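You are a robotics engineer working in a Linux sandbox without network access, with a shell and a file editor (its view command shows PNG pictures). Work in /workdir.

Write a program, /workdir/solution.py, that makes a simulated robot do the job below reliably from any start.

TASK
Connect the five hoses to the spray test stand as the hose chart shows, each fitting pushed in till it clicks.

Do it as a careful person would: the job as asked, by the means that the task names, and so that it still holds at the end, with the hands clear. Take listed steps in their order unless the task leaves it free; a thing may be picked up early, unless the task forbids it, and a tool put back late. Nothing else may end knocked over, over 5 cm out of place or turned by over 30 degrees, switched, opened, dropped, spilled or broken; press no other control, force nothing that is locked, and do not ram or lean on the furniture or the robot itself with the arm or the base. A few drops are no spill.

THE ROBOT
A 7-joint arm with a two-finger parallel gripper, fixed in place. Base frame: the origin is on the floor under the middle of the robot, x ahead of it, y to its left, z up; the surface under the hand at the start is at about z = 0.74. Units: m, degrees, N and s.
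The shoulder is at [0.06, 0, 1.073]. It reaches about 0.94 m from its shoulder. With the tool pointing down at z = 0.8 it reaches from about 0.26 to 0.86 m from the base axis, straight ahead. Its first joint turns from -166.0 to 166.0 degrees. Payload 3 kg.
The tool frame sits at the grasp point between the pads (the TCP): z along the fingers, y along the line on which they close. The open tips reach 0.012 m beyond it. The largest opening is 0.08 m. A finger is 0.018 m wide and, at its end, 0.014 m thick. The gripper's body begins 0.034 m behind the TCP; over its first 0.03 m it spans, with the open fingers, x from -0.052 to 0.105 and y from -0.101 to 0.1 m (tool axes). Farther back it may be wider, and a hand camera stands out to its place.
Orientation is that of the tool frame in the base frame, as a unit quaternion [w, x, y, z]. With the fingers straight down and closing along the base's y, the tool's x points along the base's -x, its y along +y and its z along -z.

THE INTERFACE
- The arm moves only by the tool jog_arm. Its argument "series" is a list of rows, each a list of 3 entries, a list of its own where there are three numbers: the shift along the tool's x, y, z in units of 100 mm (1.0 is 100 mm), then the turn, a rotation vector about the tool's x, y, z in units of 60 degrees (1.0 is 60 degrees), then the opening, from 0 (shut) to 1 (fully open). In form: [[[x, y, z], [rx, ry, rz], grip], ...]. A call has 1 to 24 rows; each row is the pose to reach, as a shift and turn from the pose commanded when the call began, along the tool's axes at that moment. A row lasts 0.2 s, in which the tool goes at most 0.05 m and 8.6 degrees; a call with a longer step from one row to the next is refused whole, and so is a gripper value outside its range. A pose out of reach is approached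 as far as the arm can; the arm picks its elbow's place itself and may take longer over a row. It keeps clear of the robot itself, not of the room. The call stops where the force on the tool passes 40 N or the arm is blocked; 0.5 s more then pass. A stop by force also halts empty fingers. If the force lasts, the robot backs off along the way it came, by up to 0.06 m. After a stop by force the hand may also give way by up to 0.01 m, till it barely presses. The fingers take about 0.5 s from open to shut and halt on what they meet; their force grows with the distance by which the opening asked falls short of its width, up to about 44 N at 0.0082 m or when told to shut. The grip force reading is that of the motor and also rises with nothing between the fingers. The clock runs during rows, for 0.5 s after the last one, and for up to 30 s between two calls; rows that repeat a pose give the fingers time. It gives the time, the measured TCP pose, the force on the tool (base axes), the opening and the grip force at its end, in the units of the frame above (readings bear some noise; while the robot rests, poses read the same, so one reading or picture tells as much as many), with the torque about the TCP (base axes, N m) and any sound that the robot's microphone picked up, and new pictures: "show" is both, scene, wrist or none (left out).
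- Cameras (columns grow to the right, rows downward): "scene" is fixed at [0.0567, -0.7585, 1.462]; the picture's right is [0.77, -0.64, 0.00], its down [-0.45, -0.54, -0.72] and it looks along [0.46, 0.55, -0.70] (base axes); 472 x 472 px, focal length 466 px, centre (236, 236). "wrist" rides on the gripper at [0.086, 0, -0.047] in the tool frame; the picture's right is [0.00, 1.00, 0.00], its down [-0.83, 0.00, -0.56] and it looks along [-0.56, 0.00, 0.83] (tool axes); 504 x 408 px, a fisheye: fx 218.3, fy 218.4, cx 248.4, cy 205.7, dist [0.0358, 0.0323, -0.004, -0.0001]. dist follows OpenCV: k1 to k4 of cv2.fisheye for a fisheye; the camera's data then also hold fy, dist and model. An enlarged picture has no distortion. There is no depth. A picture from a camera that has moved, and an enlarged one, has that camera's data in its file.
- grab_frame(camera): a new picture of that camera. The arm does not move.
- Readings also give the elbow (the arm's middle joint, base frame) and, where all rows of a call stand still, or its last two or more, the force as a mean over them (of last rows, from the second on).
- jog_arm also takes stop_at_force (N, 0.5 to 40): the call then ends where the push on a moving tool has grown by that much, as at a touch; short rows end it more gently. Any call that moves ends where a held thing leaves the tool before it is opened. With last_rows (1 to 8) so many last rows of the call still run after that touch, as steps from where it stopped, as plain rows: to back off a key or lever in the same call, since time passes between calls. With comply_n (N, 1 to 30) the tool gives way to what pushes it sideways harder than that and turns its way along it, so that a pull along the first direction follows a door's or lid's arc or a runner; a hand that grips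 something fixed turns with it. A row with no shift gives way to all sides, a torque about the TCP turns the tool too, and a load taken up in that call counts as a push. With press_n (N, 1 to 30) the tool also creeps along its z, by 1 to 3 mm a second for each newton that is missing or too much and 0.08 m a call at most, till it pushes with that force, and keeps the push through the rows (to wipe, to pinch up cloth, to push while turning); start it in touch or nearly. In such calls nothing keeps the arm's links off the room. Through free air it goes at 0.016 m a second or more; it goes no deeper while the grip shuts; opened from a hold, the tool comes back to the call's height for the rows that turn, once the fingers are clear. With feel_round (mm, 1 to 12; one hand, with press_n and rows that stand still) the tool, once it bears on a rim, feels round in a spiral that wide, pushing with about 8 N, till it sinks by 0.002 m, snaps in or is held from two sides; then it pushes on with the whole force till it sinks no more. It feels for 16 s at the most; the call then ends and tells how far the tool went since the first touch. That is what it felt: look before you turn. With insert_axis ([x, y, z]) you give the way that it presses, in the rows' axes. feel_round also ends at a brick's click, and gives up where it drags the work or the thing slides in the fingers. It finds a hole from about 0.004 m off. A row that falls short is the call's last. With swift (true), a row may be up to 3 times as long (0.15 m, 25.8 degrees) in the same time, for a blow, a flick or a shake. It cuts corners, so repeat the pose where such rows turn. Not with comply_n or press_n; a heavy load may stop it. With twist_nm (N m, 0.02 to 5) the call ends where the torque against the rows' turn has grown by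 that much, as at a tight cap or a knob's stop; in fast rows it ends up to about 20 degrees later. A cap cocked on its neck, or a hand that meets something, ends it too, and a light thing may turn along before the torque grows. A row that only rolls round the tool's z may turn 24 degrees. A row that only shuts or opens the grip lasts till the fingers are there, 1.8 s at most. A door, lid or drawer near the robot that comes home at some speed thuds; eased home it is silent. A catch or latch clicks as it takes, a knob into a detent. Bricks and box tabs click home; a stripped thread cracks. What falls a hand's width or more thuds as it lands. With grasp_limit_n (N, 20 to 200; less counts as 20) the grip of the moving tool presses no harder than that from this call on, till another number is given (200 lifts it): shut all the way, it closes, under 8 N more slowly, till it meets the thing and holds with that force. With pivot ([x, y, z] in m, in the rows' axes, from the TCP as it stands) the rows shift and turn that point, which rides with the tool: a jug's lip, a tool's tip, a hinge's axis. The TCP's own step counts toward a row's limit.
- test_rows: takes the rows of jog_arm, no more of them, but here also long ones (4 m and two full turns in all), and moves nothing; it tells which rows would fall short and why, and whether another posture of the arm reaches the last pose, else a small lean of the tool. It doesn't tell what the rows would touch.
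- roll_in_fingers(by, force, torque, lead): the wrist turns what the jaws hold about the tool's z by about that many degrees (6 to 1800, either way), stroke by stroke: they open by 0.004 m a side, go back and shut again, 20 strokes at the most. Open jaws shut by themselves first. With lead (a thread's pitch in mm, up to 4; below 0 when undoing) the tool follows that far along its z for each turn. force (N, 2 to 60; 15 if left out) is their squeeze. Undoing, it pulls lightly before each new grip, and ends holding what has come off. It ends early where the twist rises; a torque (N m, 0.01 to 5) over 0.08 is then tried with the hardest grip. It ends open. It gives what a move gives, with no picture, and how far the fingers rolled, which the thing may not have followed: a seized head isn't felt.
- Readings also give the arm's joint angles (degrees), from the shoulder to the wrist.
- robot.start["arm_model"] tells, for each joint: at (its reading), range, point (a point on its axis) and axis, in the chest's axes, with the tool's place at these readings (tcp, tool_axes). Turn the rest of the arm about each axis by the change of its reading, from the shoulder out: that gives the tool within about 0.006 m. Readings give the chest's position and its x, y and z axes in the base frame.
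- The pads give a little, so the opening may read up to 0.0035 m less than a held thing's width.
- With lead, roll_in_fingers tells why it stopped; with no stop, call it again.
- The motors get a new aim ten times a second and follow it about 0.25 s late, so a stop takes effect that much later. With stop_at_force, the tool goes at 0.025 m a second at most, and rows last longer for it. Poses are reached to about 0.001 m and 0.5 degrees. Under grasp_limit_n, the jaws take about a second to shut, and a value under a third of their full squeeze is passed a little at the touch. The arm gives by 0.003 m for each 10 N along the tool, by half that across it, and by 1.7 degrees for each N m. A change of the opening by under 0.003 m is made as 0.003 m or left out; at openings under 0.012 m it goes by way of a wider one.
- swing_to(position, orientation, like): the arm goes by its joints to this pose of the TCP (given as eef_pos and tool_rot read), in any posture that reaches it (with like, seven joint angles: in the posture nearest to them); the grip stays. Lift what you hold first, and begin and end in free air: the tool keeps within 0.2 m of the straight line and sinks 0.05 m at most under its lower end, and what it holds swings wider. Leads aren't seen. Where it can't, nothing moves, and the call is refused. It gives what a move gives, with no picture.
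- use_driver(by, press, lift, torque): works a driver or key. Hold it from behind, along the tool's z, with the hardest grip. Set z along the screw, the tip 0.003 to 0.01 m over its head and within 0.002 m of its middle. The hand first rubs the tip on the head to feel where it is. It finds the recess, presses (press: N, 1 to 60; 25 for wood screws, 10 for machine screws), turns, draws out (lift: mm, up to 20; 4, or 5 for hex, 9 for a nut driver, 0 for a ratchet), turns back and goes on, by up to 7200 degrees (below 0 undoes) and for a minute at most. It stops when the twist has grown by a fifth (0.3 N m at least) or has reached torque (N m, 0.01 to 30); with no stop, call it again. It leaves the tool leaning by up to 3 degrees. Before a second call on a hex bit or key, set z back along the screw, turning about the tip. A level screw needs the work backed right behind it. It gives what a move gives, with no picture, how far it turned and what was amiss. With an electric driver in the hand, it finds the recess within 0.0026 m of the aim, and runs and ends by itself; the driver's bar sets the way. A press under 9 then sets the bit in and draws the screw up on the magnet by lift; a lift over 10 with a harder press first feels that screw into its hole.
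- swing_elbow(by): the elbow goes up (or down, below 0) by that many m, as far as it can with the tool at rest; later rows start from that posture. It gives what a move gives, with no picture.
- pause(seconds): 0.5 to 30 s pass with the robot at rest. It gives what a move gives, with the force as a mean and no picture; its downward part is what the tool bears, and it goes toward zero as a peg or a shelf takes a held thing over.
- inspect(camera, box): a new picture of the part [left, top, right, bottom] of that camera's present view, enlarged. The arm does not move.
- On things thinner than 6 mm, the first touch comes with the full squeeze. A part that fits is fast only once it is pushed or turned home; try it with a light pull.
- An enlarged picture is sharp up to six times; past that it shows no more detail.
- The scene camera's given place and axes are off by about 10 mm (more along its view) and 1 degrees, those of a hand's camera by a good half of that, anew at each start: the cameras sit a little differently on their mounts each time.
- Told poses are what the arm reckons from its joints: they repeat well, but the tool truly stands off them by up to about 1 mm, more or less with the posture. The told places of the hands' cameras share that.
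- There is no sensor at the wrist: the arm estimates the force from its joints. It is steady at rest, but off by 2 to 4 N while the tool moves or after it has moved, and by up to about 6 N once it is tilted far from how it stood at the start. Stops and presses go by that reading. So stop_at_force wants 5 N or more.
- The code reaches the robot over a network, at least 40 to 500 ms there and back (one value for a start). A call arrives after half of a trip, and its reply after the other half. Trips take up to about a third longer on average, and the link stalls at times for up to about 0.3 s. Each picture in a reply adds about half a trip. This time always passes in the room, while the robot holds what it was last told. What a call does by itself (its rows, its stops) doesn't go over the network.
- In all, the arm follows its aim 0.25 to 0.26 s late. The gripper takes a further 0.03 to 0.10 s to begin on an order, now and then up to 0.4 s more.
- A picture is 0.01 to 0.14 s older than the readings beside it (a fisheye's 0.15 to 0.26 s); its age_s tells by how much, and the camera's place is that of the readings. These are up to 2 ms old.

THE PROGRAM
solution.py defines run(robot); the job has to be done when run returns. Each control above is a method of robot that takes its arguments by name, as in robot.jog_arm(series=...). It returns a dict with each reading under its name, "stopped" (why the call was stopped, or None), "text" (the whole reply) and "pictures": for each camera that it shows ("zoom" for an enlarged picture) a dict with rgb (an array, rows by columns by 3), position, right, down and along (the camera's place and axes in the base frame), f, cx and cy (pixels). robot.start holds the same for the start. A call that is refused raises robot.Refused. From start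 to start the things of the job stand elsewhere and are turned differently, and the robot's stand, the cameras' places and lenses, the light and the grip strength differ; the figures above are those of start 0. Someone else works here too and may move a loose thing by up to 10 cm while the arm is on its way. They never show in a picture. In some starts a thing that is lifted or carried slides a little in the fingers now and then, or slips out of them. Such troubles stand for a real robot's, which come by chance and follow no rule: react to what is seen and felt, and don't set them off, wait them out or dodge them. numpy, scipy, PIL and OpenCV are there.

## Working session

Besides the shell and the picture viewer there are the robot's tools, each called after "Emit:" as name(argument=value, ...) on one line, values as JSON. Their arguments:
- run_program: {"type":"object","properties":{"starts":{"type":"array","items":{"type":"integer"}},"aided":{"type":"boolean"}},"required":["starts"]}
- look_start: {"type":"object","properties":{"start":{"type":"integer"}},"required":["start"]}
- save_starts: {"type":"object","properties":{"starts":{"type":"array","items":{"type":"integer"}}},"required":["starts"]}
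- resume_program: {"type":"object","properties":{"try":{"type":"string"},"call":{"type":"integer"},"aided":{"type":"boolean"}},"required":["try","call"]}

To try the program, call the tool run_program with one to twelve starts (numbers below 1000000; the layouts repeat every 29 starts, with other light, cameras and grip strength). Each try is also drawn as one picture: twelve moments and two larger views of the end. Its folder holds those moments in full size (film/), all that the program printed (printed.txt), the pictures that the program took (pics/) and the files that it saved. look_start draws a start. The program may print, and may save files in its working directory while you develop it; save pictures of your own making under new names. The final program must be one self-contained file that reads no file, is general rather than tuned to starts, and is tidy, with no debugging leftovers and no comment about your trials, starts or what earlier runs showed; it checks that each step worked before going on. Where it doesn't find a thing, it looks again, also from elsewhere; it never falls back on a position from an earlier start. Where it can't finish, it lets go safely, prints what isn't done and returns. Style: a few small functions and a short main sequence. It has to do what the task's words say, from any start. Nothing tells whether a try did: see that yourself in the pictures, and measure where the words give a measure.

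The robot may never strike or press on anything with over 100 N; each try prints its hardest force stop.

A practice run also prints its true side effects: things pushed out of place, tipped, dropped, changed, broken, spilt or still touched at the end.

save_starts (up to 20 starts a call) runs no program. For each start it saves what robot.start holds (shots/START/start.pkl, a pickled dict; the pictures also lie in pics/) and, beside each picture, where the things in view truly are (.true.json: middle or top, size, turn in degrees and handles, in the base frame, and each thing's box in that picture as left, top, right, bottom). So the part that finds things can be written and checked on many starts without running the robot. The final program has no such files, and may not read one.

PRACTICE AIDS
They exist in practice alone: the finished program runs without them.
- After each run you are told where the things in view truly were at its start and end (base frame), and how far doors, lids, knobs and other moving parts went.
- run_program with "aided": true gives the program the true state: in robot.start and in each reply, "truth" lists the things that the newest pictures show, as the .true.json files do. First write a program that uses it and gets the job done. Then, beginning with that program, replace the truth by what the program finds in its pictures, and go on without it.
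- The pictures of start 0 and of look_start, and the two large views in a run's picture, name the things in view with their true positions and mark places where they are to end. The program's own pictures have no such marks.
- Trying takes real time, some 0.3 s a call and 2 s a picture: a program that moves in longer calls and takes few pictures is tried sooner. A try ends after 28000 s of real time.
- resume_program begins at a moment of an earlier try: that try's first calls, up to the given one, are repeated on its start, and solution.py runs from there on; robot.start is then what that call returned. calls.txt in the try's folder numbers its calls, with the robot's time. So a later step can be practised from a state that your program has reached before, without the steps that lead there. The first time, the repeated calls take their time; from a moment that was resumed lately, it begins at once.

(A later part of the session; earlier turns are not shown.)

```bash
cd /workdir; cat src/60_act.py
```

```text
# ---------------------------------------------------------------- handling hoses

def rise(arm):
    """Straight up out of the hoses, and on to a height from which the arm can swing."""
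    for z in (0.08, CLEAR_HEIGHT):
        if arm.position[2] < z - 0.005:
            arm.move(arm.within_reach(arm.pose.at_height(z)))


def come_down(arm, pose, opening):
    """Lower the fingers to a pose, the last stretch slowly and stopping at a touch."""
    arm.opening = opening
    arm.move(pose.shifted(up(0.04)))
    arm.move(pose.shifted(up(0.017)), step=0.012)
    arm.travel(pose, step=0.0025, stop_at_force=6)
    if arm.position[2] > pose.position[2] + 0.0022:
        raise Trouble("something lies under the fingers")
    arm.settle(pose)


def close_on(arm, hold):
    arm.grip(0.0, grasp_limit_n=200 if hold.on_fitting else 25)
    check_hold(arm, hold)


def check_hold(arm, hold):
    if not hold.thickness - 0.0035 < arm.width < hold.thickness + 0.002:
        raise Trouble(f"the fingers stand {arm.width * 1000:.0f} mm apart")


def onto_hose(arm, hold, pose):
    """A pose that was planned at a place of a hose, moved to where a close look shows that hose."""
    near, (point, heading) = look_closely(arm, pose), hose_place(hold.fitting, hold.behind)
    shifts = np.arange(-0.007, 0.0071, 0.0005)[:, None] * direction(heading + 90)
    patch = points_of((-6, -3, 0, 3, 6), np.linspace(-3, 3, 7), [0]) @ turn("z", heading).T
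    shares = near.share(hold.fitting.colour, point + shifts[:, None] + patch).mean(1) - 10 * length(shifts)
    if shares.max() < 0.5:
        raise Trouble("the hose is no longer where it was")
    return pose.shifted(shifts[shares.argmax()])


def onto_fitting(arm, hold):
    """The pose of a hold on a fitting, after a close look at that fitting."""
    found = fit_fitting(look_closely(arm, hold.pose), hold.fitting.colour, hold.fitting.point(0.032))
    if found.fit < 0.65 or length(found.tip - hold.fitting.tip) > 0.008:
        raise Trouble("the fitting is no longer where it was")
    return replace(hold, fitting=found).pose


def take(arm, hold):
    come_down(arm, onto_fitting(arm, hold) if hold.on_fitting else onto_hose(arm, hold, hold.pose), hold.opening)
    close_on(arm, hold)
    arm.move(arm.pose.shifted(up(0.03)), step=0.02, stop_at_force=14)


def carry(arm, layout, hold, goal):
    """Take what the fingers hold to goal by a low way, stopping if the hose catches or pulls taut."""
    arm.move(plan_way(arm, layout, hold, arm.pose, goal), goal, step=0.02, stop_at_force=14)
    check_hold(arm, hold)


def carry_hanging(arm, hold, goal):
    """Peel a loose hose off the table, carry it over the others and draw it out straight behind goal."""
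    start, lifted, over = arm.pose, hold.hanging(arm.pose, 0.45), hold.hanging(goal, 1)
    lifted = lifted.shifted((min(max(start.position[0], -0.13) - lifted.position[0], 0), 0, 0))
    for leg in ((start.at_height(0.35 * lifted.position[2]), lifted), (over,), (goal,)):
        poses = [pose for begin, end in zip((arm.pose, *leg), leg) for pose in arm.between(begin, end, 0.025)]
        arm.travel(*map(arm.within_reach, poses))
        check_hold(arm, hold)
    arm.settle(goal)


def set_down(arm, pose):
    """Lower what the fingers hold, and open them so wide that a bent hose cannot wedge between them."""
    arm.travel(pose.shifted(up(0.002)), step=0.005, stop_at_force=8)
    arm.grip(0.04)


def lay_down(arm, layout, hold, goal):
    if hold.fitting.tethered:
        carry(arm, layout, hold, goal.shifted(up(0.035)))
    else:
        carry_hanging(arm, hold, goal.shifted(up(0.035)))
    set_down(arm, goal)


def rake_out(arm, layout, rake):
    come_down(arm, onto_hose(arm, rake.hold, rake.start), 0.0)
    arm.move(rake.end, step=0.005, stop_at_force=12)
    arm.move(arm.pose.shifted((0.004, 0, 0.015)))


def shift_hose(arm, layout, shift):
    take(arm, shift.hold)
    lay_down(arm, layout, shift.hold, shift.goal)


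def depth_in(arm, port, lean):
    return arm.position[0] - at_port(port, 0.0, *lean).position[0]


def nudge(arm, shift):
    """A small move from where the hand is told to be; tells whether something clicked."""
    arm.jog([shift @ arm.axes])
    return "snap" in str(arm.reading.get("heard"))


def push_home(arm, port, lean):
    """Push the held fitting into the port before it, giving way to side forces; tells whether it clicked."""
    idle, felt = arm.force, False
    arm.travel(at_port(port, 0.005, *lean), step=0.002, stop_at_force=9)
    clicked = "snap" in str(arm.reading.get("heard"))
    for _ in range(24):
        force = arm.force - idle
        if clicked or -force[0] > 33 or arm.width < FITTING_RADIUS:
            break
        if -force[0] > 12 and depth_in(arm, port, lean) < 0.0045 and not felt:
            nudge(arm, force * (1, 0, 0) / ARM_STIFFNESS)
            arm.jog(np.zeros((4, 3)), press_n=9, feel_round=6, insert_axis=arm.axes[0].tolist())
            felt, clicked = True, "snap" in str(arm.reading.get("heard"))
        else:
            clicked = nudge(arm, np.r_[0.0015 if -force[0] < 24 else 0.001, np.clip(force[1:] / 8000, -0.0008, 0.0008)])
    if clicked:
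        nudge(arm, np.array([0.001, 0, 0]))
    nudge(arm, np.array([min(arm.force[0] - idle[0] + 2, 0) / ARM_STIFFNESS, 0, 0]))
    return clicked


def pull_out(arm, layout, hold):
    """Draw the held fitting back from a port, and lay it on the table."""
    arm.move(arm.pose.shifted((-0.025, 0, 0)), step=0.0015, stop_at_force=36)
    check_hold(arm, hold)
    arm.move(arm.pose.shifted(up(0.03)), step=0.02, stop_at_force=14)
    for _, tip, heading in (resting_places if hold.fitting.tethered else parking_lanes)(layout, hold.fitting):
        if can_come_down(arm, layout, hold.laid_at(tip, heading).shifted(up(0.01)), 0.016):
            return lay_down(arm, layout, hold, hold.laid_at(tip, heading))
    raise Trouble("there is no room to lay a hose down")


def plug(arm, layout, fitting, port, lean):
    """Push a fitting home. A hose's first end comes from the left, so that the other end is left lying there."""
    hold, before = body_hold(fitting, lean[0]), at_port(port, -0.01, *lean)
    take(arm, hold)
    if not fitting.tethered:
        carry_hanging(arm, hold, Pose(PORTS[port] + (-0.13, 0.04, 0.045), -85, lean[0]))
    carry(arm, layout, hold, before.shifted(up(0.032)))
    arm.move(before, step=0.005, stop_at_force=10)
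    arm.settle(before)
    check_hold(arm, hold)
    if not push_home(arm, port, lean):
        check_hold(arm, hold)
        pull_out(arm, layout, hold)
        raise Trouble("the fitting did not click")
    arm.grip(FITTING_OPENING)
    arm.move(arm.pose.shifted((-0.006, 0, 0.035)), step=0.015)


def unplug(arm, layout, fitting):
    leans = port_leans(arm, layout, fitting.port)
    if not leans:
        raise Trouble("a port cannot be got at")
    hold, pose = body_hold(fitting, leans[0][0]), at_port(fitting.port, fitting.tip[0], *leans[0])
    arm.swing(arm.within_reach(pose.shifted((-0.04, 0, 0)).at_height(CLEAR_HEIGHT)))
    come_down(arm, pose, FITTING_OPENING)
    close_on(arm, hold)
    pull_out(arm, layout, hold)


def let_go(arm):
    """After a setback: lower what the fingers still hold, clear of the stand, open them and rise."""
    if arm.opening == 0 and arm.width > 0.002:
        back = arm.pose.shifted((min(-0.06 - arm.position[0], 0), 0, 0))
        arm.travel(back, step=0.005, stop_at_force=10)
        set_down(arm, low_pose(arm.position, back.heading, back.tilt))
    elif arm.opening == 0:
        arm.grip(FITTING_OPENING)
    rise(arm)
```

```bash
cd /workdir; cat src/40_map.py src/30_stand.py
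```

```text
# ---------------------------------------------------------------- finding fittings and hoses

MAP_CORNER, MAP_CELL, MAP_SIZE, MAP_HEIGHT = np.array([-0.40, -0.95]), 0.001, (600, 1380), 0.004
MAP_POINTS = grid(*(MAP_CORNER[k] + MAP_CELL * np.arange(MAP_SIZE[k]) for k in (0, 1)), MAP_HEIGHT)
BESIDE_STAND = (MAP_POINTS[..., 0] < 0.003) | (MAP_POINTS[..., 1] > 0.075)
HOSE_STEP = 0.005


def map_value(image, points):
    """What an image over the map's cells holds under these points."""
    cells = ((points[..., :2] - MAP_CORNER) / MAP_CELL).reshape(-1, 2).T
    return ndimage.map_coordinates(image, cells, order=1, mode="nearest").reshape(points.shape[:-1])


def colour_layers(view):
    """For each pixel, its shares of the known tints."""
    table = MAP_POINTS[50::5, :-50:5]
    wood = np.median(view.sample(table)[view.shows(table) & BESIDE_STAND[50::5, :-50:5]], axis=0)
    logs = np.log((view.rgb + 10.0) / (wood + 10))
    distance = np.square((logs[..., :2] - logs[..., 1:])[..., None, :] - list(TINTS.values())).sum(-1)
    shares = np.exp((distance.min(-1, keepdims=True) - distance) / 0.08)
    return (shares / shares.sum(-1, keepdims=True)).astype(np.float32)


class Map:
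    """The table's colours, as seen in pictures that were all taken from one place."""

    def __init__(self, views):
        self.eye = views[0].position
        layers = np.zeros((*MAP_SIZE, len(TINTS)), np.float32)
        for view in views:
            shown = view.shows(MAP_POINTS, 2)
            layers[shown] = view.sample(MAP_POINTS, colour_layers(view))[shown]
        self.layers = {name: np.ascontiguousarray(layers[..., index]) for name, index in LAYER.items()}

    def along_sight(self, points, z):
        """Where the lines of sight through these points pass the height z."""
        return self.eye + (points - self.eye) * ((self.eye[2] - z) / (self.eye[2] - points[..., 2]))[..., None]

    def share(self, colour, points):
        return map_value(self.layers[colour], self.along_sight(points, MAP_HEIGHT))


@dataclass(eq=False)
class Fitting:
    colour: str
    tip: np.ndarray
    heading: float
    fit: float
    port: int = None
    mate: "Fitting" = None
    hose: np.ndarray = None

    def point(self, behind_tip):
        return self.tip - behind_tip * direction(self.heading)

    @property
    def whole_length(self):
        return HOSE_LENGTH[self.colour] + 2 * FITTING_LENGTH

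    @property
    def tethered(self):
        return self.mate.port is not None


def fitting_pattern():
    """Points (from the tip) on a fitting's visible side and beside it, with the weights of its colour and of grey there."""
    rows = []
    for front, rear, radius, sides, colour, grey in (
            (2, 12, 2.7, (-1, 1), 0, 0.5), (14, 21, 7, (-5, -2.5, 0, 2.5, 5), -0.5, 1),
            (23, 38, 7.5, (-6, -3, 0, 3, 6), 1, 0), (40, 43, 5, (-3, 0, 3), 1, 0), (46, 52, 3, (-1, 1), 0.5, 0),
            (14, 38, 0, (-9, 9), -0.5, 0), (44, 52, 0, (-6.5, 6.5), -0.5, 0), (4, 11, 0, (-5.5, 5.5), -0.3, -0.3)):
        for back, side in itertools.product(np.arange(front, rear + 0.1, 1.5), sides):
            rows.append((-back / 1000, side / 1000, np.sqrt(max(radius ** 2 - side ** 2, 0)) / 1000, colour, grey))
    rows = np.array(rows)
    return rows[:, :3], rows[:, 3:] / rows[:, 3:].clip(0).sum()


FITTING_POINTS, FITTING_WEIGHTS = fitting_pattern()


def fitting_match(seen, colour, tips, headings):
    """How well fittings with these tips and headings agree with the map (up to 1)."""
    sight = seen.eye - tips
    rolls = -np.degrees(np.arctan2((sight * direction(headings + 90)).sum(1), sight[:, 2]))
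    points = tips[:, None] + FITTING_POINTS @ (turn("z", headings) @ turn("x", rolls)).transpose(0, 2, 1)
    return seen.share(colour, points) @ FITTING_WEIGHTS[:, 0] + seen.share("grey", points) @ FITTING_WEIGHTS[:, 1]


def fit_fitting(seen, colour, middle):
    """The lying fitting that agrees best with the map, with its coloured body about this middle."""
    poses = np.array([(*middle[:2], heading) for heading in range(0, 360, 15)], float)
    for step in (0.002, 0.001, 0.0004):
        steps = np.array(list(itertools.product(range(-2, 3), repeat=3))) * step * (1, 1, 1500)
        poses = (poses[:, None] + steps[:: 5 if step == 0.002 else 1]).reshape(-1, 3)
        tips = np.c_[poses[:, :2], np.full(len(poses), FITTING_RADIUS)] + 0.032 * direction(poses[:, 2])
        scores = fitting_match(seen, colour, tips, poses[:, 2])
        best = np.argsort(-scores)[:2]
        poses = poses[best]
    return Fitting(colour, tips[best[0]], wrap(poses[0, 2]), scores[best[0]])


def loose_fittings(seen, colour, plugged=()):
    """The fittings of this colour that lie on the table, the clearest first."""
    thick = cv2.GaussianBlur(seen.layers[colour], None, 4)
    peaks = (thick > 0.64) & (thick == ndimage.maximum_filter(thick, 11)) & BESIDE_STAND
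    middles = MAP_POINTS[peaks][np.argsort(-thick[peaks])][:20]
    taken, found = [seen.along_sight(fitting.point(0.03), FITTING_RADIUS) for fitting in plugged], []
    for fitting in sorted((fit_fitting(seen, colour, middle) for middle in middles), key=lambda f: -f.fit):
        if fitting.fit > 0.58 and all(length(fitting.point(0.03) - other) > 0.012 for other in taken):
            taken.append(fitting.point(0.03))
            found.append(fitting)
    return found


def plugged_fitting(seen, port, expected):
    """The fitting that sticks in this port, or None."""
    tips = PORTS[port] + grid(np.arange(0.002, 0.0175, 0.0005), np.arange(-0.002, 0.0021, 0.001), 0.0).reshape(-1, 3)
    scores = {colour: fitting_match(seen, colour, tips, np.zeros(len(tips))) for colour in HOSE_LENGTH}
    colour = max(scores, key=lambda name: scores[name].max())
    if scores[colour].max() > (0.35 if expected else 0.55):
        return Fitting(colour, tips[scores[colour].argmax()], 0.0, scores[colour].max(), port)


def follow_hose(seen, start, others):
    """Smooth lines of a fitting's colour: for each fitting that one leads to, its cost and its points.

    Under None is the best line of the hose's length, wherever it ends.
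    """
    covered = sum(seen.layers[colour] for colour in HOSE_LENGTH if colour != start.colour)
    own = cv2.GaussianBlur(seen.layers[start.colour], None, 2)
    unlike = 1 - np.maximum(np.minimum(own / 0.78, 1), 0.6 * cv2.GaussianBlur(covered, None, 1))
    rears = {other: seen.along_sight(other.point(FITTING_LENGTH), MAP_HEIGHT) for other in [start] + others}
    lines, headings, costs = rears.pop(start)[None, None], np.array([start.heading + 180]), np.zeros(1)
    bends, steps, best = np.array([0, -3, 3, -7, 7, -13, 13, -22, 22]), HOSE_LENGTH[start.colour] / HOSE_STEP, {}
    for step in range(1, int(steps * 1.2)):
        headings = (headings[:, None] + bends).ravel()
        points = np.repeat(lines[:, -1], len(bends), 0) + HOSE_STEP * direction(headings)
        costs = (costs[:, None] + (bends / 20) ** 2).ravel() + 2 * map_value(unlike, points)
        order = np.argsort(costs)[:900]
        cells = np.round(np.c_[points[order, :2] / 0.0015, headings[order] / 7])
        keep = order[np.sort(np.unique(cells, axis=0, return_index=True)[1])[:250]]
        lines = np.concatenate([lines[keep // len(bends)], points[keep, None]], 1)
        headings, costs = headings[keep], costs[keep]
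        if step == int(steps):
            best[None] = (costs[0] + 25, lines[0])
        for other, rear in rears.items():
            totals = (costs + (length(lines[:, -1] - rear) / 0.004) ** 2 + (wrap(headings - other.heading) / 25) ** 2
                      + min(((step - steps) / 4) ** 2, 15))
            if totals.min() < best.get(other, (80,))[0]:
                best[other] = (totals.min(), lines[totals.argmin()])
    return best


def as_charted(one, other):
    return bool(other) and any({one.port, other.port} == set(hose[1:]) for hose in CHART)


def pair_up(seen, fittings):
    """Give each of these fittings, all of one colour, its hose and the mate at that hose's other end."""
    routes = {one: follow_hose(seen, one, [other for other in fittings if other is not one]) for one in fittings}
    costs = {}
    for order in itertools.permutations(fittings + [None] * (len(fittings) % 2)):
        pairs = frozenset(frozenset(pair) for pair in zip(order[::2], order[1::2]))
        costs[pairs] = sum(routes[one].get(other, (80,))[0] - 20 * as_charted(one, other) for pair in pairs
                           for one, other in itertools.permutations(pair) if one)
    for pair in min(costs, key=costs.get):
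        for one, other in itertools.permutations(pair):
            if one:
                one.mate, one.hose = other, routes[one].get(other, routes[one][None])[1]


def unseen_mate(fitting):
    """A stand-in for the fitting at a hose's other end, which is only good for pulling that end out."""
    heading = heading_of(fitting.hose[-1] - fitting.hose[-4])
    fitting.mate = Fitting(fitting.colour, fitting.hose[-1] + FITTING_LENGTH * direction(heading), heading, 0.0,
                           mate=fitting, hose=fitting.hose[::-1])
    return fitting.mate


def lift_hose(seen, fitting):
    """Place a fitting's hose at its true height: it is so stiff that the ports hold it up."""
    ends = [PORT_HEIGHT if end.port is not None else HOSE_RADIUS for end in (fitting, fitting.mate)]
    fitting.hose = seen.along_sight(fitting.hose, np.interp(np.linspace(0, 1, len(fitting.hose)), (0.15, 0.85), ends))


def draw_line(image, points, radius, value):
    cells = np.round((np.array(points)[:, :2] - MAP_CORNER) / MAP_CELL)[:, ::-1].astype(np.int32)
    cv2.polylines(image, [cells], False, float(value), round(2 * radius / MAP_CELL))


def height_map(seen, fittings, held_up=()):
    """How high things stand over each cell of the map, widened by a margin; held_up are hoses in the air."""
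    heights = np.float32(2 * HOSE_RADIUS) * (BESIDE_STAND & (sum(seen.layers[name] for name in HOSE_LENGTH) > 0.5))
    for f in fittings:
        draw_line(heights, seen.along_sight(np.array([f.point(0.02), f.point(0.038)]), MAP_HEIGHT), 0.0125, 0)
    lines = [((f.tip, f.point(0.05)), HOSE_RADIUS) for f in fittings]
    lines += [((f.point(0.02), f.point(0.035)), FITTING_RADIUS) for f in fittings]
    lines += [(pair, HOSE_RADIUS) for hose in held_up for pair in zip(hose, hose[1:])]
    for points, radius in sorted(lines, key=lambda line: line[0][0][2] + line[1]):
        draw_line(heights, points, radius, points[0][2] + radius)
    for x0, x1, y0, y1, top, *_ in PARTS + [(0, 0.008, y - 0.011, y + 0.011, 0.047) for y in PORTS[:, 1]]:
        (i0, j0), (i1, j1) = np.round(([(x0, y0), (x1, y1)] - MAP_CORNER) / MAP_CELL).astype(int)
        heights[i0:i1 + 1, j0:j1 + 1] = np.maximum(heights[i0:i1 + 1, j0:j1 + 1], top)
    return cv2.dilate(heights, cv2.getStructuringElement(cv2.MORPH_ELLIPSE, (5, 5)))


class Layout:
    """What a look from above tells: the fittings in the ports, the loose ones, their hoses and all heights."""

    def __init__(self, seen, clicked=()):
        found = (plugged_fitting(seen, port, port in clicked) for port in range(len(PORTS)))
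        self.plugged = {fitting.port: fitting for fitting in found if fitting}
        self.loose = []
        for colour in HOSE_LENGTH:
            plugged = [fitting for fitting in self.plugged.values() if fitting.colour == colour]
            missing = 2 * sum(hose[0] == colour for hose in CHART) - len(plugged)
            loose = loose_fittings(seen, colour, plugged)[:max(missing, 0)]
            pair_up(seen, plugged + loose)
            self.loose += loose + [unseen_mate(fitting) for fitting in plugged + loose if not fitting.mate]
        fittings = self.loose + list(self.plugged.values())
        for fitting in fittings:
            lift_hose(seen, fitting)
        self.seen, self.firm = seen, height_map(seen, fittings)
        self.heights = height_map(seen, fittings, [fitting.hose for fitting in self.plugged.values()])

    def room_beside(self, fitting):
        """For each cell of the map, the distance to the nearest thing other than this fitting's hose."""
        free = np.uint8(self.heights == 0)
        draw_line(free, fitting.hose, 0.007, 1)
        for end in (fitting, fitting.mate):
            draw_line(free, (end.tip, end.point(0.038)), 0.012, 1)
        return cv2.distanceTransform(free, cv2.DIST_L2, 5) * MAP_CELL


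# ---------------------------------------------------------------- finding the stand

def stand_pattern():
    """Points on the stand's upper faces and on the table before it, with their colours."""
    points, colours = [], []
    for x, y in itertools.product((-0.02, 0.023, 0.042, 0.055, 0.083), np.arange(-0.68, 0.06, 0.0225)):
        tops = [part[4:] for part in PARTS + LABELS if part[0] < x < part[1] and part[2] < y < part[3]]
        top, colour = max(tops, default=(0.0, WOOD))
        if top != PARTS[0][4] or not -0.65 < y < 0.02 or x < 0.03:
            points.append((x, y, top))
            colours.append(colour)
    return np.array(points), np.array(colours, np.float32)


def pattern_match(view, image, poses):
    """How well the stand's colours correlate with the picture, for poses (x, y, yaw) of its middle."""
    points, colours = stand_pattern()
    points = points - PORTS[5] * (1, 1, 0)
    cos, sin = np.cos(np.radians(poses[:, 2:])), np.sin(np.radians(poses[:, 2:]))
    placed = np.stack(np.broadcast_arrays(poses[:, :1] + cos * points[:, 0] - sin * points[:, 1],
                                          poses[:, 1:2] + sin * points[:, 0] + cos * points[:, 1],
                                          TABLE_GUESS + points[:, 2]), -1)
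    seen, wanted = view.sample(placed, image), opponent(colours)
    seen, wanted = seen - seen.mean(1, keepdims=True), wanted - wanted.mean(0)
    return (seen * wanted).sum((1, 2)) / np.sqrt((seen ** 2).sum((1, 2)) * (wanted ** 2).sum() + 1e-6)


def opponent(rgb):
    """Lightness and two strengthened colour differences."""
    return np.sqrt(rgb) @ np.array([[0.33, 1.0, 1.0], [0.33, -1.0, 0.5], [0.33, 0.0, -1.5]], np.float32)


def search_stand(view, guess=None):
    """The frame in which the stand fits the picture best, and that fit (up to 1)."""
    image = opponent(view.rgb.astype(np.float32))
    if guess is None:
        places = grid(np.arange(-1, 1, 0.02), np.arange(-1, 1, 0.02), TABLE_GUESS).reshape(-1, 3)
        places = places[view.shows(places, 40) & (np.abs(np.hypot(*places.T[:2]) - 0.68) < 0.25)]
        poses = np.array([(*p[:2], heading_of(p) + a) for p in places for a in range(-72, 73, 4)])
    else:
        poses = np.array([(*guess.to_base(PORTS[5])[:2], guess.yaw)])
    for blur, step in ((3, 0.0), (2, 0.012), (1.5, 0.006), (1, 0.003), (1, 0.0015)):
        steps = np.array(list(itertools.product(range(-2, 3) if step else [0], repeat=3))) * step * (1, 1, 160)
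        poses = (poses[:, None] + steps).reshape(-1, 3)
        smooth = cv2.GaussianBlur(image, None, blur)
        scores = np.concatenate([pattern_match(view, smooth, poses[i:i + 2000]) for i in range(0, len(poses), 2000)])
        poses = poses[np.argsort(-scores)[:8 if step else 40]]
    x, y, yaw = poses[0]
    return Frame(np.array([x, y, TABLE_GUESS]) - turn("z", yaw) @ (PORTS[5] * (1, 1, 0)), yaw), scores.max()


def find_hole(view, port, reach):
    """The middle of a port's hole, looked for in the ports' plane within reach of port, or None."""
    pixel, rim = 0.0002, 25
    offsets = np.arange(-round(reach / pixel) - rim, round(reach / pixel) + rim + 1) * pixel
    patch = view.sample(port + grid(offsets, offsets, 0.0)[..., ::-1]).astype(np.float32).mean(2)
    radius = np.hypot(*np.mgrid[-rim:rim + 1, -rim:rim + 1]) * pixel
    hole = np.select([radius < 0.0035, radius < 0.0042], [0.0, 1.5], 0.9).astype(np.float32)
    match = cv2.matchTemplate(patch, hole, cv2.TM_CCOEFF_NORMED)
    i, j = np.unravel_index(match.argmax(), match.shape)
    if match[i, j] < 0.72 or min(i, j) == 0 or max(i, j) == len(match) - 1:
        return None
    return port + (0, offsets[j + rim] + pixel * peak_shift(match[i, j - 1:j + 2]),
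                   offsets[i + rim] + pixel * peak_shift(match[i - 1:i + 2, j]))


def peak_shift(three):
    return (three[2] - three[0]) / (2 * (2 * three[1] - three[0] - three[2]) + 1e-9)


def fit_ports(pictures, frame, mount, reach, table=None):
    """The stand's frame and the hand camera's mount that put the ports where the pictures show holes."""
    sights = []
    for picture in pictures:
        view = View(picture, frame, mount)
        for port in PORTS[view.shows(PORTS, 25)]:
            hole = find_hole(view, port, reach)
            if hole is not None:
                sights.append((picture, port, view.project(hole)))

    def misfit(x):
        placed = Frame(x[:3], np.degrees(x[3]))
        pixels = [View(picture, placed, x[4:]).project(port) - pixel for picture, port, pixel in sights]
        return np.concatenate(pixels + [x[4:7] / 0.01, x[7:] / 0.02, [(x[2] - table) / 0.0001 if table else (x[2] - TABLE_GUESS) / 0.01]])

    fit = optimize.least_squares(misfit, np.r_[frame.origin, np.radians(frame.yaw), mount], loss="soft_l1", x_scale=1e-3)
    good = np.hypot(*fit.fun[:-7].reshape(-1, 2).T) < 2.5
    return Frame(fit.x[:3], np.degrees(fit.x[3])), fit.x[4:], int(good.sum())
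```

```bash
cd /workdir; cat dev/log.py dev/t_plan.py dev/show.py dev/lib.py dev/ed.py; cut -c1-200 runs/023_start77/log.txt | head -120
```

```text
# ---- development logging (not part of the final program)
import pickle, builtins, os
np.set_printoptions(precision=4, suppress=True, linewidth=200)
_LOG = open('log.txt', 'w'); _S = {'n': 0, 'arm': None, 'calls': 0}
def _log(*a):
    t = _S['arm'].reading['clock'] if _S['arm'] else 0
    builtins.print('%4d %5.0f' % (_S['calls'], t), *a, file=_LOG, flush=True)
def print(*a): _log('PRINT', *a)
def _d(x):
    if isinstance(x, Fitting): return '%s(%d,%d,h%d,f%.2f)' % (x.colour, x.tip[0]*1e3, x.tip[1]*1e3, x.heading, x.fit)
    if isinstance(x, Pose): return 'P(%.1f,%.1f,%.1f|%d,%d,%d)' % (*x.position*1e3, x.heading, x.tilt, x.roll)
    if isinstance(x, Hold): return '%s s%d t%d%s k%d' % (_d(x.fitting), x.behind*1e3, x.tilt, 'F' * x.flipped, x.skew)
    if isinstance(x, Shift): return '%s c%.2f -> %s' % (_d(x.hold), x.cost, _d(x.goal))
    if isinstance(x, Rake): return '%s %s %s' % (_d(x.hold), _d(x.start), _d(x.end))
    if isinstance(x, (Arm, Layout, np.ndarray, Map)): return ''
    if isinstance(x, float): return '%.3f' % x
    return str(x)
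def _wrap(name, before=True, after=None):
    if name not in globals(): return
    f = globals()[name]
    def g(*a, **k):
        if before: _log(name, *filter(None, map(_d, a)))
        r = f(*a, **k)
        if after: after(r, *a)
        return r
    globals()[name] = g
class _Spy:
    def __init__(s, r): s._r = r; s.start = r.start; s.Refused = r.Refused
    def __getattr__(s, n):
        def call(**k):
            _S['calls'] += 1
            r = getattr(s._r, n)(**k)
            if r.get('stopped') or r.get('heard') not in (None, 'snap'):
                a = _S['arm']; old = a.reading; a.reading = r
                if 'eef_pos' in r: _log('    ', n, _d(a.pose), 'F', a.force.round(0), 'w%.1f' % (a.width*1e3), str(r.get('stopped')).replace('stopped in ', '').replace('the force on the tool ', '')[:50], r.get('heard') or '')
                a.reading = old
            return r
        return call
_init = Arm.__init__
def _arm_init(self, robot): _init(self, _Spy(robot)); _S['arm'] = self
Arm.__init__ = _arm_init
_map = Map.__init__
def _map_init(self, views):
    _map(self, views); a = _S['arm']; _S['n'] += 1; self.n = _S['n']
    pickle.dump(dict(frame=(a.frame.origin, a.frame.yaw), mount=a.mount, tiles=[v.picture for v in views], call=_S['calls']), open('%s%03d.pkl' % ('map' if len(views) > 1 else 'near', _S['n']), 'wb'))
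Map.__init__ = _map_init
_lay = Layout.__init__
def _lay_init(self, seen, *a):
    _lay(self, seen, *a)
    _log('LAYOUT', seen.n, 'plugged', ' '.join('%d%s%.1f' % (p, f.colour[0], f.tip[0]*1e3) for p, f in self.plugged.items()), 'loose', ' '.join('%s(%d,%d,%d)' % (f.colour[0] if f.fit else '?', f.tip[0]*1e3, f.tip[1]*1e3, f.heading) for f in self.loose))
Layout.__init__ = _lay_init
for _n in ('plug', 'rake_out', 'shift_hose', 'pull_out', 'unplug'): _wrap(_n)
_wrap('survey', False, lambda r, a: _log('survey', a.frame.origin, '%.2f' % a.frame.yaw, a.mount))
_wrap('feel_table', False, lambda r, a: _log('table %.4f' % r, 'seen %.4f' % a.frame.origin[2]))
#_wrap('close_on', False, lambda r, a, *k: _log('     closed w%.1f' % (a.width*1e3), _d(a.pose)))
_wrap('enter_port', False, lambda r, a, p, l: _log('     entered %.1f' % (depth_in(a, p, l)*1e3), (a.position - at_port(p, 0, *l).position)[1:]*1e3, a.reading['joint angles']))
_wrap('nudge', False, lambda r, a, s: _S.setdefault('f', []).append('%d' % -a.force[0]))
_wrap('push_home', False, lambda r, a, p, l: _log('     home %s %.1f' % (r, depth_in(a, p, l)*1e3), ((a.position - at_port(p, 0, *l).position)[1:]*1e3).round(1), ' '.join(_S.pop('f', [])), a.force.round(0), 'j6 %d' % a.reading['joint angles'][5]))
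def _truth(r, a, hold):
    if 'truth' in a.robot.start and a.position[2] > 0.12:
        t = a.robot.grab_frame(camera='scene')['truth']
        t = t['things'] if isinstance(t, dict) else t
        _log('     hang', _d(a.pose), 'w%.1f' % (a.width*1e3), [((a.frame.from_base(np.array(x['centre']))*1e3).round().astype(int).tolist(), x.get('tilt')) for x in t if x['name'] == hold.fitting.colour + ' hose fitting'])
_wrap('check_hold', False, _truth)
exec(open('/workdir/dev/lib.py').read())
L=open('/workdir/dev/log.py').read(); exec(L[L.index('def _d(x)'):L.index('def _wrap')])
def shift_hose(arm,layout,s): print('   shift',_d(s))
def rake_out(arm,layout,r): print('   rake',_d(r))
def plug(arm,layout,e,p,l): print('   plug',_d(e),p,l)
for f in sys.argv[1:]:
    d=pickle.load(open(f,'rb')); arm,seen,im=load(d); t=time.time(); lay=Layout(seen); t1=time.time()
    print(f,len(lay.loose),list(lay.plugged),end='')
    t2=time.time()
    todo=[h for h in CHART if not set(lay.plugged).issuperset(h[1:])]
    try: next_step(arm,lay,todo[0],0)
    except Trouble as e: print('   ',e)
    if time.time()-t2>2: print('   %.1f %.1f s'%(t1-t,time.time()-t2))
# usage: python dev/show.py run [n1 n2 ...] -> tmp/a.png, maps with traced hoses and robot circles (all maps if no numbers)
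exec(open('/workdir/dev/lib.py').read())
def render(path, scale, trace):
    d=pickle.load(open(path,'rb')); arm,seen,im=load(d); im=im.copy()
    base=arm.frame.from_base(np.zeros(3))
    for r in (0.35,0.82): cv2.circle(im,tuple(int(v) for v in px(base)),int(r*1000),(255,255,255),1)
    if trace:
        lay=Layout(seen)
        for f in lay.loose+list(lay.plugged.values()):
            cv2.polylines(im,[px(seen.along_sight(f.hose,MAP_HEIGHT))],False,(0,0,0),1)
            cv2.line(im,*[tuple(int(v) for v in px(seen.along_sight(p,MAP_HEIGHT))) for p in (f.tip,f.point(0.045))],(255,0,255),1)
    out=cv2.resize(np.ascontiguousarray(im[:20:-1,1340:150:-1]),None,fx=scale,fy=scale,interpolation=cv2.INTER_AREA)
    cv2.putText(out,path[-22:-4].split('/')[-1]+' c%d'%d['call'],(int(600*scale),18),0,0.5,(255,255,255),1)
    return out
if __name__=='__main__':
    ns=sys.argv[2:]
    fs=['/workdir/runs/%s/map%03d.pkl'%(sys.argv[1],int(n)) for n in ns] or sorted(glob.glob('/workdir/runs/%s/map*.pkl'%sys.argv[1]))[1:21]
    k=1 if len(fs)==1 else 2 if len(fs)<=6 else 4 if len(fs)>12 else 3
    ims=[render(f,min(1,1.35/k),bool(ns)) for f in fs]
    ims+=[ims[0]*0]*(-len(ims)%k)
    cv2.imwrite('/workdir/tmp/a.png',np.vstack([np.hstack(ims[i:i+k]) for i in range(0,len(ims),k)])[...,::-1])
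import pickle,glob,time,sys
exec(''.join(open(f).read() for f in sorted(glob.glob('/workdir/src/*.py'))))
np.set_printoptions(precision=3,suppress=True,linewidth=200)
class FakeRobot: start={'width':0.08,'pictures':{}}
def load(d):
    arm=Arm(FakeRobot()); arm.frame=Frame(*d['frame']); arm.mount=d['mount']
    V=[View(t,arm.frame,arm.mount) for t in ([d['tiles'][k] for k in (0,2,1)] if 'truth' in d else d['tiles'])]
    im=np.zeros((*MAP_SIZE,3),np.uint8)
    for v in V: s=v.shows(MAP_POINTS,2); im[s]=v.sample(MAP_POINTS)[s]
    return arm,Map(V),im
def px(p): return np.round((np.array(p)[...,:2]-MAP_CORNER)/MAP_CELL)[...,::-1].astype(np.int32)
def draw_hand(im,pose,opening,col,body=True):
    for s in (1,-1):
        q=np.array([[-9,0,12],[9,0,12],[9,14,12],[-9,14,12]])/1e3+(0,opening/2,0)
        cv2.polylines(im,[px(pose.position+(q*(1,s,1))@pose.axes.T)],True,col,1)
    q=np.array([[0,0,0],[0.04,0,0]]); cv2.polylines(im,[px(pose.position+q@pose.axes.T)],False,col,1)
def crop(im): return im[440:70:-1,1130:130:-1]
def sub(path, old, new):
    path='/workdir/'+path
    s=open(path).read(); assert s.count(old)==1,(path,old,s.count(old)); open(path,'w').write(s.replace(old,new))
def between(path,a,b):
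    s=open('/workdir/'+path).read(); i=s.index(a); return s[i:s.index(b,i)]
  29    44      jog_arm P(-170.1,-339.9,11.5|0,0,0) F [0. 1. 1.] w0.0 row 17: changed by as much as was asked; the comma 
  29    44 table 0.7400 seen 0.7405
  29    44 survey [-0.1303  0.7294  0.74  ] 90.01 [-0.0037 -0.0005  0.0001  0.004   0.0021 -0.0009]
  36    51 LAYOUT 2 plugged  loose g(-108,-261,-94) g(-87,40,86) b(-25,-545,-76) b(-156,-101,103) r(-8,-366,64) r(-118,-731,-100) y(-248,-452,-94) y(-368,-276,158) y(-139,48,81) y(-263,-716,-99)
  36    51 shift_hose green(-108,-261,h-94,f0.94) s69 t0 k0 c0.12 -> P(-109.5,160.5,13.0|45,0,0)
  60    94 LAYOUT 4 plugged  loose g(-275,-1,-136) g(-60,212,49) b(-25,-545,-76) b(-159,-102,109) r(-8,-366,64) r(-118,-731,-100) y(-368,-276,157) y(-249,-452,-95) y(-139,48,79) y(-263,-716,-99)
  60    94 shift_hose red(-118,-731,h-100,f0.92) s79 t0 k0 c0.25 -> P(-160.7,232.7,13.0|75,0,0)
  84   138 LAYOUT 6 plugged  loose g(-276,-1,-136) g(-61,212,49) b(-160,-102,109) b(-23,-544,-70) r(-140,308,79) r(-236,-63,-106) y(-249,-452,-94) y(-368,-276,156) y(-139,47,79) y(-263,-716,-99)
  84   138 rake_out blue(-23,-544,h-70,f0.92) s60 t0 k0 P(-20.2,-489.8,15.7|0,25,0) P(-115.0,-489.8,15.7|0,25,0)
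 100   164 LAYOUT 8 plugged  loose g(-276,-1,-136) g(-61,212,49) b(-120,-550,-91) b(-163,-94,109) r(-140,308,79) r(-236,-63,-106) y(-248,-452,-93) y(-368,-276,156) y(-139,47,80) y(-263,-716,-99)
 100   164 rake_out blue(-120,-550,h-91,f0.92) s60 t0 k0 P(-103.5,-492.8,15.7|0,25,0) P(-143.5,-492.8,15.7|0,25,0)
 113   185 PRINT swing refused: it found no way there; nothing moved
 118   189 LAYOUT 10 plugged  loose g(-275,0,-136) g(-61,213,49) b(-163,-92,109) b(-150,-550,-91) r(-232,-63,-100) r(-140,309,79) y(-249,-452,-94) y(-368,-276,156) y(-139,48,80) y(-263,-716,-99)
 118   189 rake_out blue(-150,-550,h-91,f0.92) s60 t0 k0 P(-132.2,-492.9,14.4|0,10,0) P(-172.2,-492.9,14.4|0,10,0)
 134   213 LAYOUT 12 plugged  loose g(-275,-1,-136) g(-61,212,49) b(-157,-92,100) b(-182,-551,-93) r(-236,-63,-106) r(-140,308,79) y(-248,-452,-94) y(-368,-277,158) y(-139,47,81) y(-263,-716,-100)
 134   213 rake_out blue(-182,-551,h-93,f0.93) s179 t0 k0 P(-143.5,-375.9,14.9|0,15,0) P(-183.5,-375.9,14.9|0,15,0)
 151   239 LAYOUT 14 plugged  loose g(-276,-1,-136) g(-61,212,49) b(-149,-93,85) b(-179,-552,-84) r(-236,-63,-106) r(-140,308,79) y(-249,-452,-94) y(-368,-276,156) y(-139,47,80) y(-263,-716,-100)
 151   239 shift_hose yellow(-139,47,h80,f0.83) s31 t0 k0 c0.17 -> P(-290.0,-529.0,13.0|-90,0,0)
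 174   287 LAYOUT 16 plugged  loose g(-275,-1,-136) g(-60,212,49) b(-149,-93,85) b(-178,-552,-84) r(-232,-64,-100) r(-140,308,79) y(-294,-47,94) y(-367,-272,154) y(-289,-559,-93) y(-263,-716,-100)
 174   287 rake_out blue(-149,-93,h85,f0.93) s60 t0 k0 P(-133.9,-152.2,14.4|0,10,0) P(-179.9,-152.2,14.4|0,10,0)
 191   314 LAYOUT 18 plugged  loose g(-275,-1,-136) g(-61,212,49) b(-186,-92,87) b(-180,-555,-85) r(-232,-64,-100) r(-140,308,79) y(-294,-47,94) y(-367,-272,154) y(-290,-559,-93) y(-263,-716,-100)
 191   314 rake_out blue(-186,-92,h87,f0.94) s60 t0 k0 P(-173.9,-151.0,14.9|0,15,0) P(-213.9,-151.0,14.9|0,15,0)
 208   340 LAYOUT 20 plugged  loose g(-276,-1,-136) g(-61,212,49) b(-218,-93,88) b(-184,-553,-91) r(-140,308,79) r(-236,-63,-106) y(-295,-47,94) y(-367,-272,154) y(-289,-559,-92) y(-263,-716,-99)
 208   340 rake_out blue(-218,-93,h88,f0.92) s129 t0 k0 P(-201.8,-222.0,14.4|0,10,0) P(-241.8,-222.0,14.4|0,10,0)
 223   364 LAYOUT 22 plugged  loose g(-275,-1,-136) g(-61,212,49) b(-178,-547,-80) b(-221,-96,73) r(-236,-63,-106) r(-140,308,79) y(-294,-47,94) y(-367,-272,154) y(-289,-559,-92) y(-263,-716,-100)
 223   364 shift_hose blue(-221,-96,h73,f0.92) s60 t0 k0 c0.71 -> P(-155.5,252.0,13.0|75,0,0)
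 247   408 LAYOUT 24 plugged  loose g(-276,0,-136) g(-62,213,49) b(-279,-132,-108) b(-154,313,79) r(-233,-62,-100) r(-134,309,73) y(-294,-47,94) y(-367,-272,154) y(-289,-559,-92) y(-263,-716,-100)
 247   408 plug yellow(-289,-559,h-92,f0.86) 9 (22, 0)
 277   464      home True 12.0 [-0.1  0.4] 5 8 11 13 18 20 18 18 21 25 -3 [ 3. -6. -3.] j6 39
 285   473 LAYOUT 26 plugged 9y13.0 loose g(-276,0,-137) g(-62,213,49) b(-279,-132,-108) b(-154,314,79) r(-233,-62,-100) r(-134,309,73) y(-148,-214,88) y(-367,-272,154) y(-263,-716,-100)
 285   473 plug yellow(-148,-214,h88,f0.90) 6 (0, 0)
 308   514      home True 11.8 [ 0.1 -0.5] 5 7 9 13 16 15 16 16 20 -5 [ 5. -3. -5.] j6 50
 316   522 LAYOUT 28 plugged 6y12.5 9y12.5 loose g(-277,0,-136) g(-62,213,49) b(-280,-132,-108) b(-154,313,79) r(-237,-61,-106) r(-134,308,73) y(-367,-272,154) y(-263,-716,-100)
 316   522 rake_out red(-134,308,h73,f0.83) s60 t0 k0 P(-123.7,256.0,13.0|0,0,0) P(-177.7,256.0,13.0|0,0,0)
 317   522 PRINT swing refused: it found no way there; nothing moved
 334   548 LAYOUT 30 plugged 6y12.5 9y12.5 loose g(-277,0,-137) g(-62,213,49) b(-282,-131,-109) b(-199,320,88) r(-236,-62,-106) r(-181,316,84) y(-367,-272,154) y(-263,-716,-100)
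 334   548 rake_out red(-181,316,h84,f0.85) s60 t0 k0 P(-168.7,262.0,15.7|0,25,0) P(-214.7,262.0,15.7|0,25,0)
 335   548 PRINT swing refused: it found no way there; nothing moved
 336   556 PRINT Setback: a pose is out of reach
 342   561 LAYOUT 31 plugged 6y12.5 9y12.5 loose g(-277,0,-137) g(-63,213,49) b(-283,-131,-109) b(-200,321,88) r(-236,-62,-106) r(-182,316,83) y(-367,-272,154) y(-263,-716,-99)
 342   561 rake_out red(-182,316,h83,f0.87) s60 t0 k0 P(-168.9,261.9,15.7|0,25,0) P(-214.9,261.9,15.7|0,25,0)
 343   561 PRINT swing refused: it found no way there; nothing moved
 344   569 PRINT Setback: a pose is out of reach
 349   573 LAYOUT 32 plugged 6y12.5 9y12.5 loose g(-277,0,-137) g(-62,214,49) b(-283,-131,-110) b(-200,321,88) r(-236,-62,-106) r(-182,317,83) y(-367,-272,154) y(-263,-716,-100)
 349   573 rake_out red(-182,317,h83,f0.87) s60 t0 k0 P(-169.2,261.9,14.9|0,15,0) P(-215.2,261.9,14.9|0,15,0)
 350   573 PRINT swing refused: it found no way there; nothing moved
 365   598 LAYOUT 34 plugged 6y12.5 9y12.0 loose g(-278,0,-138) g(-64,214,50) b(-283,-130,-110) b(-248,319,103) r(-234,-60,-106) r(-228,320,95) y(-367,-272,154) y(-263,-716,-100)
 365   598 rake_out red(-228,320,h95,f0.87) s109 t0 k0 P(-204.0,215.6,15.7|0,25,0) P(-244.0,215.6,15.7|0,25,0)
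 366   598 PRINT swing refused: it found no way there; nothing moved
 382   626 LAYOUT 36 plugged 6y12.5 9y12.0 loose g(-280,2,-138) g(-65,215,49) b(-283,-131,-112) b(-254,321,94) r(-227,-61,-93) r(-233,321,88) y(-367,-272,154) y(-263,-716,-99)
 382   626 shift_hose yellow(-263,-716,h-99,f0.81) s31 t0 k0 c0.10 -> P(-240.0,-649.0,13.0|-90,0,0)
 405   669 LAYOUT 38 plugged 6y12.5 9y12.0 loose g(-280,2,-139) g(-66,215,50) b(-283,-131,-112) b(-254,322,94) r(-227,-61,-95) r(-233,321,88) y(-238,-166,88) y(-240,-678,-91)
 405   669 shift_hose yellow(-238,-166,h88,f0.90) s31 t0 k0 c0.11 -> P(-250.0,-689.0,13.0|-90,0,0)
 429   719 LAYOUT 40 plugged 6y12.5 9y12.5 loose g(-280,2,-138) g(-66,216,51) b(-283,-131,-112) b(-254,322,94) r(-227,-61,-93) r(-233,322,88) y(-242,-208,88) y(-250,-720,-92)
 429   719 shift_hose yellow(-250,-720,h-92,f0.83) s31 t0 k0 c0.10 -> P(-240.0,-629.0,13.0|-90,0,0)
 454   766 LAYOUT 42 plugged 6y12.5 9y13.0 loose g(-280,2,-138) g(-65,216,49) b(-283,-131,-112) b(-254,323,96) r(-227,-60,-95) r(-232,322,88) y(-245,-146,88) y(-239,-658,-91)
 454   766 shift_hose yellow(-245,-146,h88,f0.90) s31 t0 k0 c0.10 -> P(-240.0,-669.0,13.0|-90,0,0)
 479   815 LAYOUT 44 plugged 6y12.5 9y12.5 loose g(-280,2,-139) g(-65,215,49) b(-283,-131,-112) b(-254,322,95) r(-227,-61,-95) r(-233,321,88) y(-221,-187,87) y(-239,-699,-91)
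 479   815 shift_hose yellow(-221,-187,h87,f0.90) s31 t0 k0 c0.10 -> P(-240.0,-629.0,13.0|-90,0,0)
 504   865 LAYOUT 46 plugged 6y12.5 9y12.5 loose g(-280,2,-138) g(-66,216,51) b(-283,-131,-112) b(-254,322,94) r(-227,-61,-95) r(-233,321,88) y(-221,-147,87) y(-239,-659,-91)
 504   865 shift_hose yellow(-239,-659,h-91,f0.85) s31 t0 k0 c0.10 -> P(-250.0,-669.0,13.0|-90,0,0)
 525   907 LAYOUT 48 plugged 6y12.5 9y12.5 loose g(-280,2,-139) g(-66,216,51) b(-284,-132,-111) b(-255,322,96) r(-227,-61,-94) r(-233,321,88) y(-241,-186,88) y(-250,-699,-91)
 525   907 shift_hose yellow(-250,-699,h-91,f0.83) s31 t0 k0 c0.10 -> P(-240.0,-629.0,13.0|-90,0,0)
 548   951 LAYOUT 50 plugged 6y12.5 9y12.5 loose g(-280,2,-138) g(-66,216,50) b(-284,-132,-111) b(-255,322,96) r(-227,-61,-95) r(-233,321,88) y(-235,-162,65) y(-239,-659,-91)
 548   951 shift_hose yellow(-235,-162,h65,f0.90) s31 t0 k0 c0.11 -> P(-260.0,-669.0,13.0|-90,0,0)
 573   999 LAYOUT 52 plugged 6y12.5 9y12.5 loose g(-280,2,-139) g(-66,216,50) b(-284,-132,-111) b(-255,322,96) r(-226,-61,-93) r(-232,321,88) y(-232,-188,87) y(-260,-699,-91)
 573   999 shift_hose yellow(-232,-188,h87,f0.89) s31 t0 k0 c0.12 -> P(-240.0,-629.0,13.0|-90,0,0)
 596  1047 LAYOUT 54 plugged 6y12.5 9y12.5 loose g(-280,2,-138) g(-65,216,49) b(-284,-132,-111) b(-255,322,96) r(-227,-61,-94) r(-233,322,88) y(-219,-147,86) y(-240,-660,-91)
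 596  1047 shift_hose yellow(-240,-660,h-91,f0.82) s31 t0 k0 c0.13 -> P(-240.0,-669.0,13.0|-90,0,0)
 621  1093 LAYOUT 56 plugged 6y12.5 9y12.5 loose g(-280,2,-138) g(-66,216,50) b(-284,-132,-110) b(-255,322,96) r(-226,-60,-93) r(-233,322,88) y(-234,-188,88) y(-239,-700,-91)
 621  1093 shift_hose yellow(-234,-188,h88,f0.90) s31 t0 k0 c0.15 -> P(-270.0,-649.0,13.0|-90,0,0)
 645  1142 LAYOUT 58 plugged 6y12.5 9y12.0 loose g(-280,2,-138) g(-65,216,49) b(-281,-133,-109) b(-256,321,96) r(-227,-61,-94) r(-233,321,88) y(-295,-166,94) y(-270,-678,-91)
 645  1142 shift_hose yellow(-270,-678,h-91,f0.83) s31 t0 k0 c0.14 -> P(-280.0,-689.0,13.0|-90,0,0)
 670  1189 LAYOUT 60 plugged 6y12.5 9y12.5 loose g(-280,2,-138) g(-65,216,49) b(-281,-133,-109) b(-256,321,97) r(-227,-61,-95) r(-232,321,88) y(-304,-206,96) y(-280,-718,-92)
 670  1189 shift_hose yellow(-304,-206,h96,f0.89) s31 t0 k0 c0.11 -> P(-240.0,-649.0,13.0|-90,0,0)
 693  1237 LAYOUT 62 plugged 6y12.5 9y12.0 loose g(-280,2,-138) g(-65,216,49) b(-281,-133,-109) b(-256,322,97) r(-227,-60,-94) r(-233,321,88) y(-220,-167,86) y(-239,-679,-91)
 693  1237 shift_hose yellow(-220,-167,h86,f0.89) s31 t0 k0 c0.12 -> P(-280.0,-689.0,13.0|-90,0,0)
 716  1285 LAYOUT 64 plugged 6y12.5 9y12.5 loose g(-280,2,-138) g(-66,216,50) b(-281,-133,-109) b(-256,321,97) r(-227,-61,-94) r(-233,321,88) y(-265,-206,84) y(-281,-719,-91)
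 716  1285 shift_hose yellow(-281,-719,h-91,f0.80) s31 t0 k0 c0.18 -> P(-260.0,-649.0,13.0|-90,0,0)
 739  1331 LAYOUT 66 plugged 6y12.5 9y12.5 loose g(-280,3,-139) g(-66,216,50) b(-281,-133,-109) b(-256,322,96) r(-227,-61,-95) r(-233,321,88) y(-251,-180,58) y(-260,-679,-91)
 739  1331 shift_hose yellow(-260,-679,h-91,f0.83) s31 t0F k0 c0.13 -> P(-260.0,-689.0,13.0|90,0,0)
 761  1376 LAYOUT 68 plugged 6y12.5 9y13.0 loose g(-280,2,-138) g(-66,216,50) b(-281,-133,-109) b(-256,321,97) r(-227,-61,-95) r(-233,321,88) y(-243,-207,84) y(-259,-719,-91)
 761  1376 shift_hose yellow(-259,-719,h-91,f0.81) s31 t0 k0 c0.18 -> P(-240.0,-629.0,13.0|-90,0,0)
 785  1421 LAYOUT 70 plugged 6y12.5 9y12.5 loose g(-280,2,-139) g(-65,215,49) b(-280,-134,-108) b(-256,321,96) r(-227,-61,-95) r(-233,321,88) y(-234,-157,64) y(-240,-659,-91)
 785  1421 shift_hose yellow(-240,-659,h-91,f0.83) s31 t0F k0 c0.16 -> P(-240.0,-669.0,13.0|90,0,0)
 803  1462 PRINT Not connected: LEFT IN, TANK OUT, FILTER IN, FILTER OUT, METER L, METER IN, PUMP IN, PUMP OUT
```

```bash
cd /workdir; cat src/*.py dev/log.py > solution.py; python dev/show.py 023_start77 2 4 6 22 24 36
```

```text
(no output)
```

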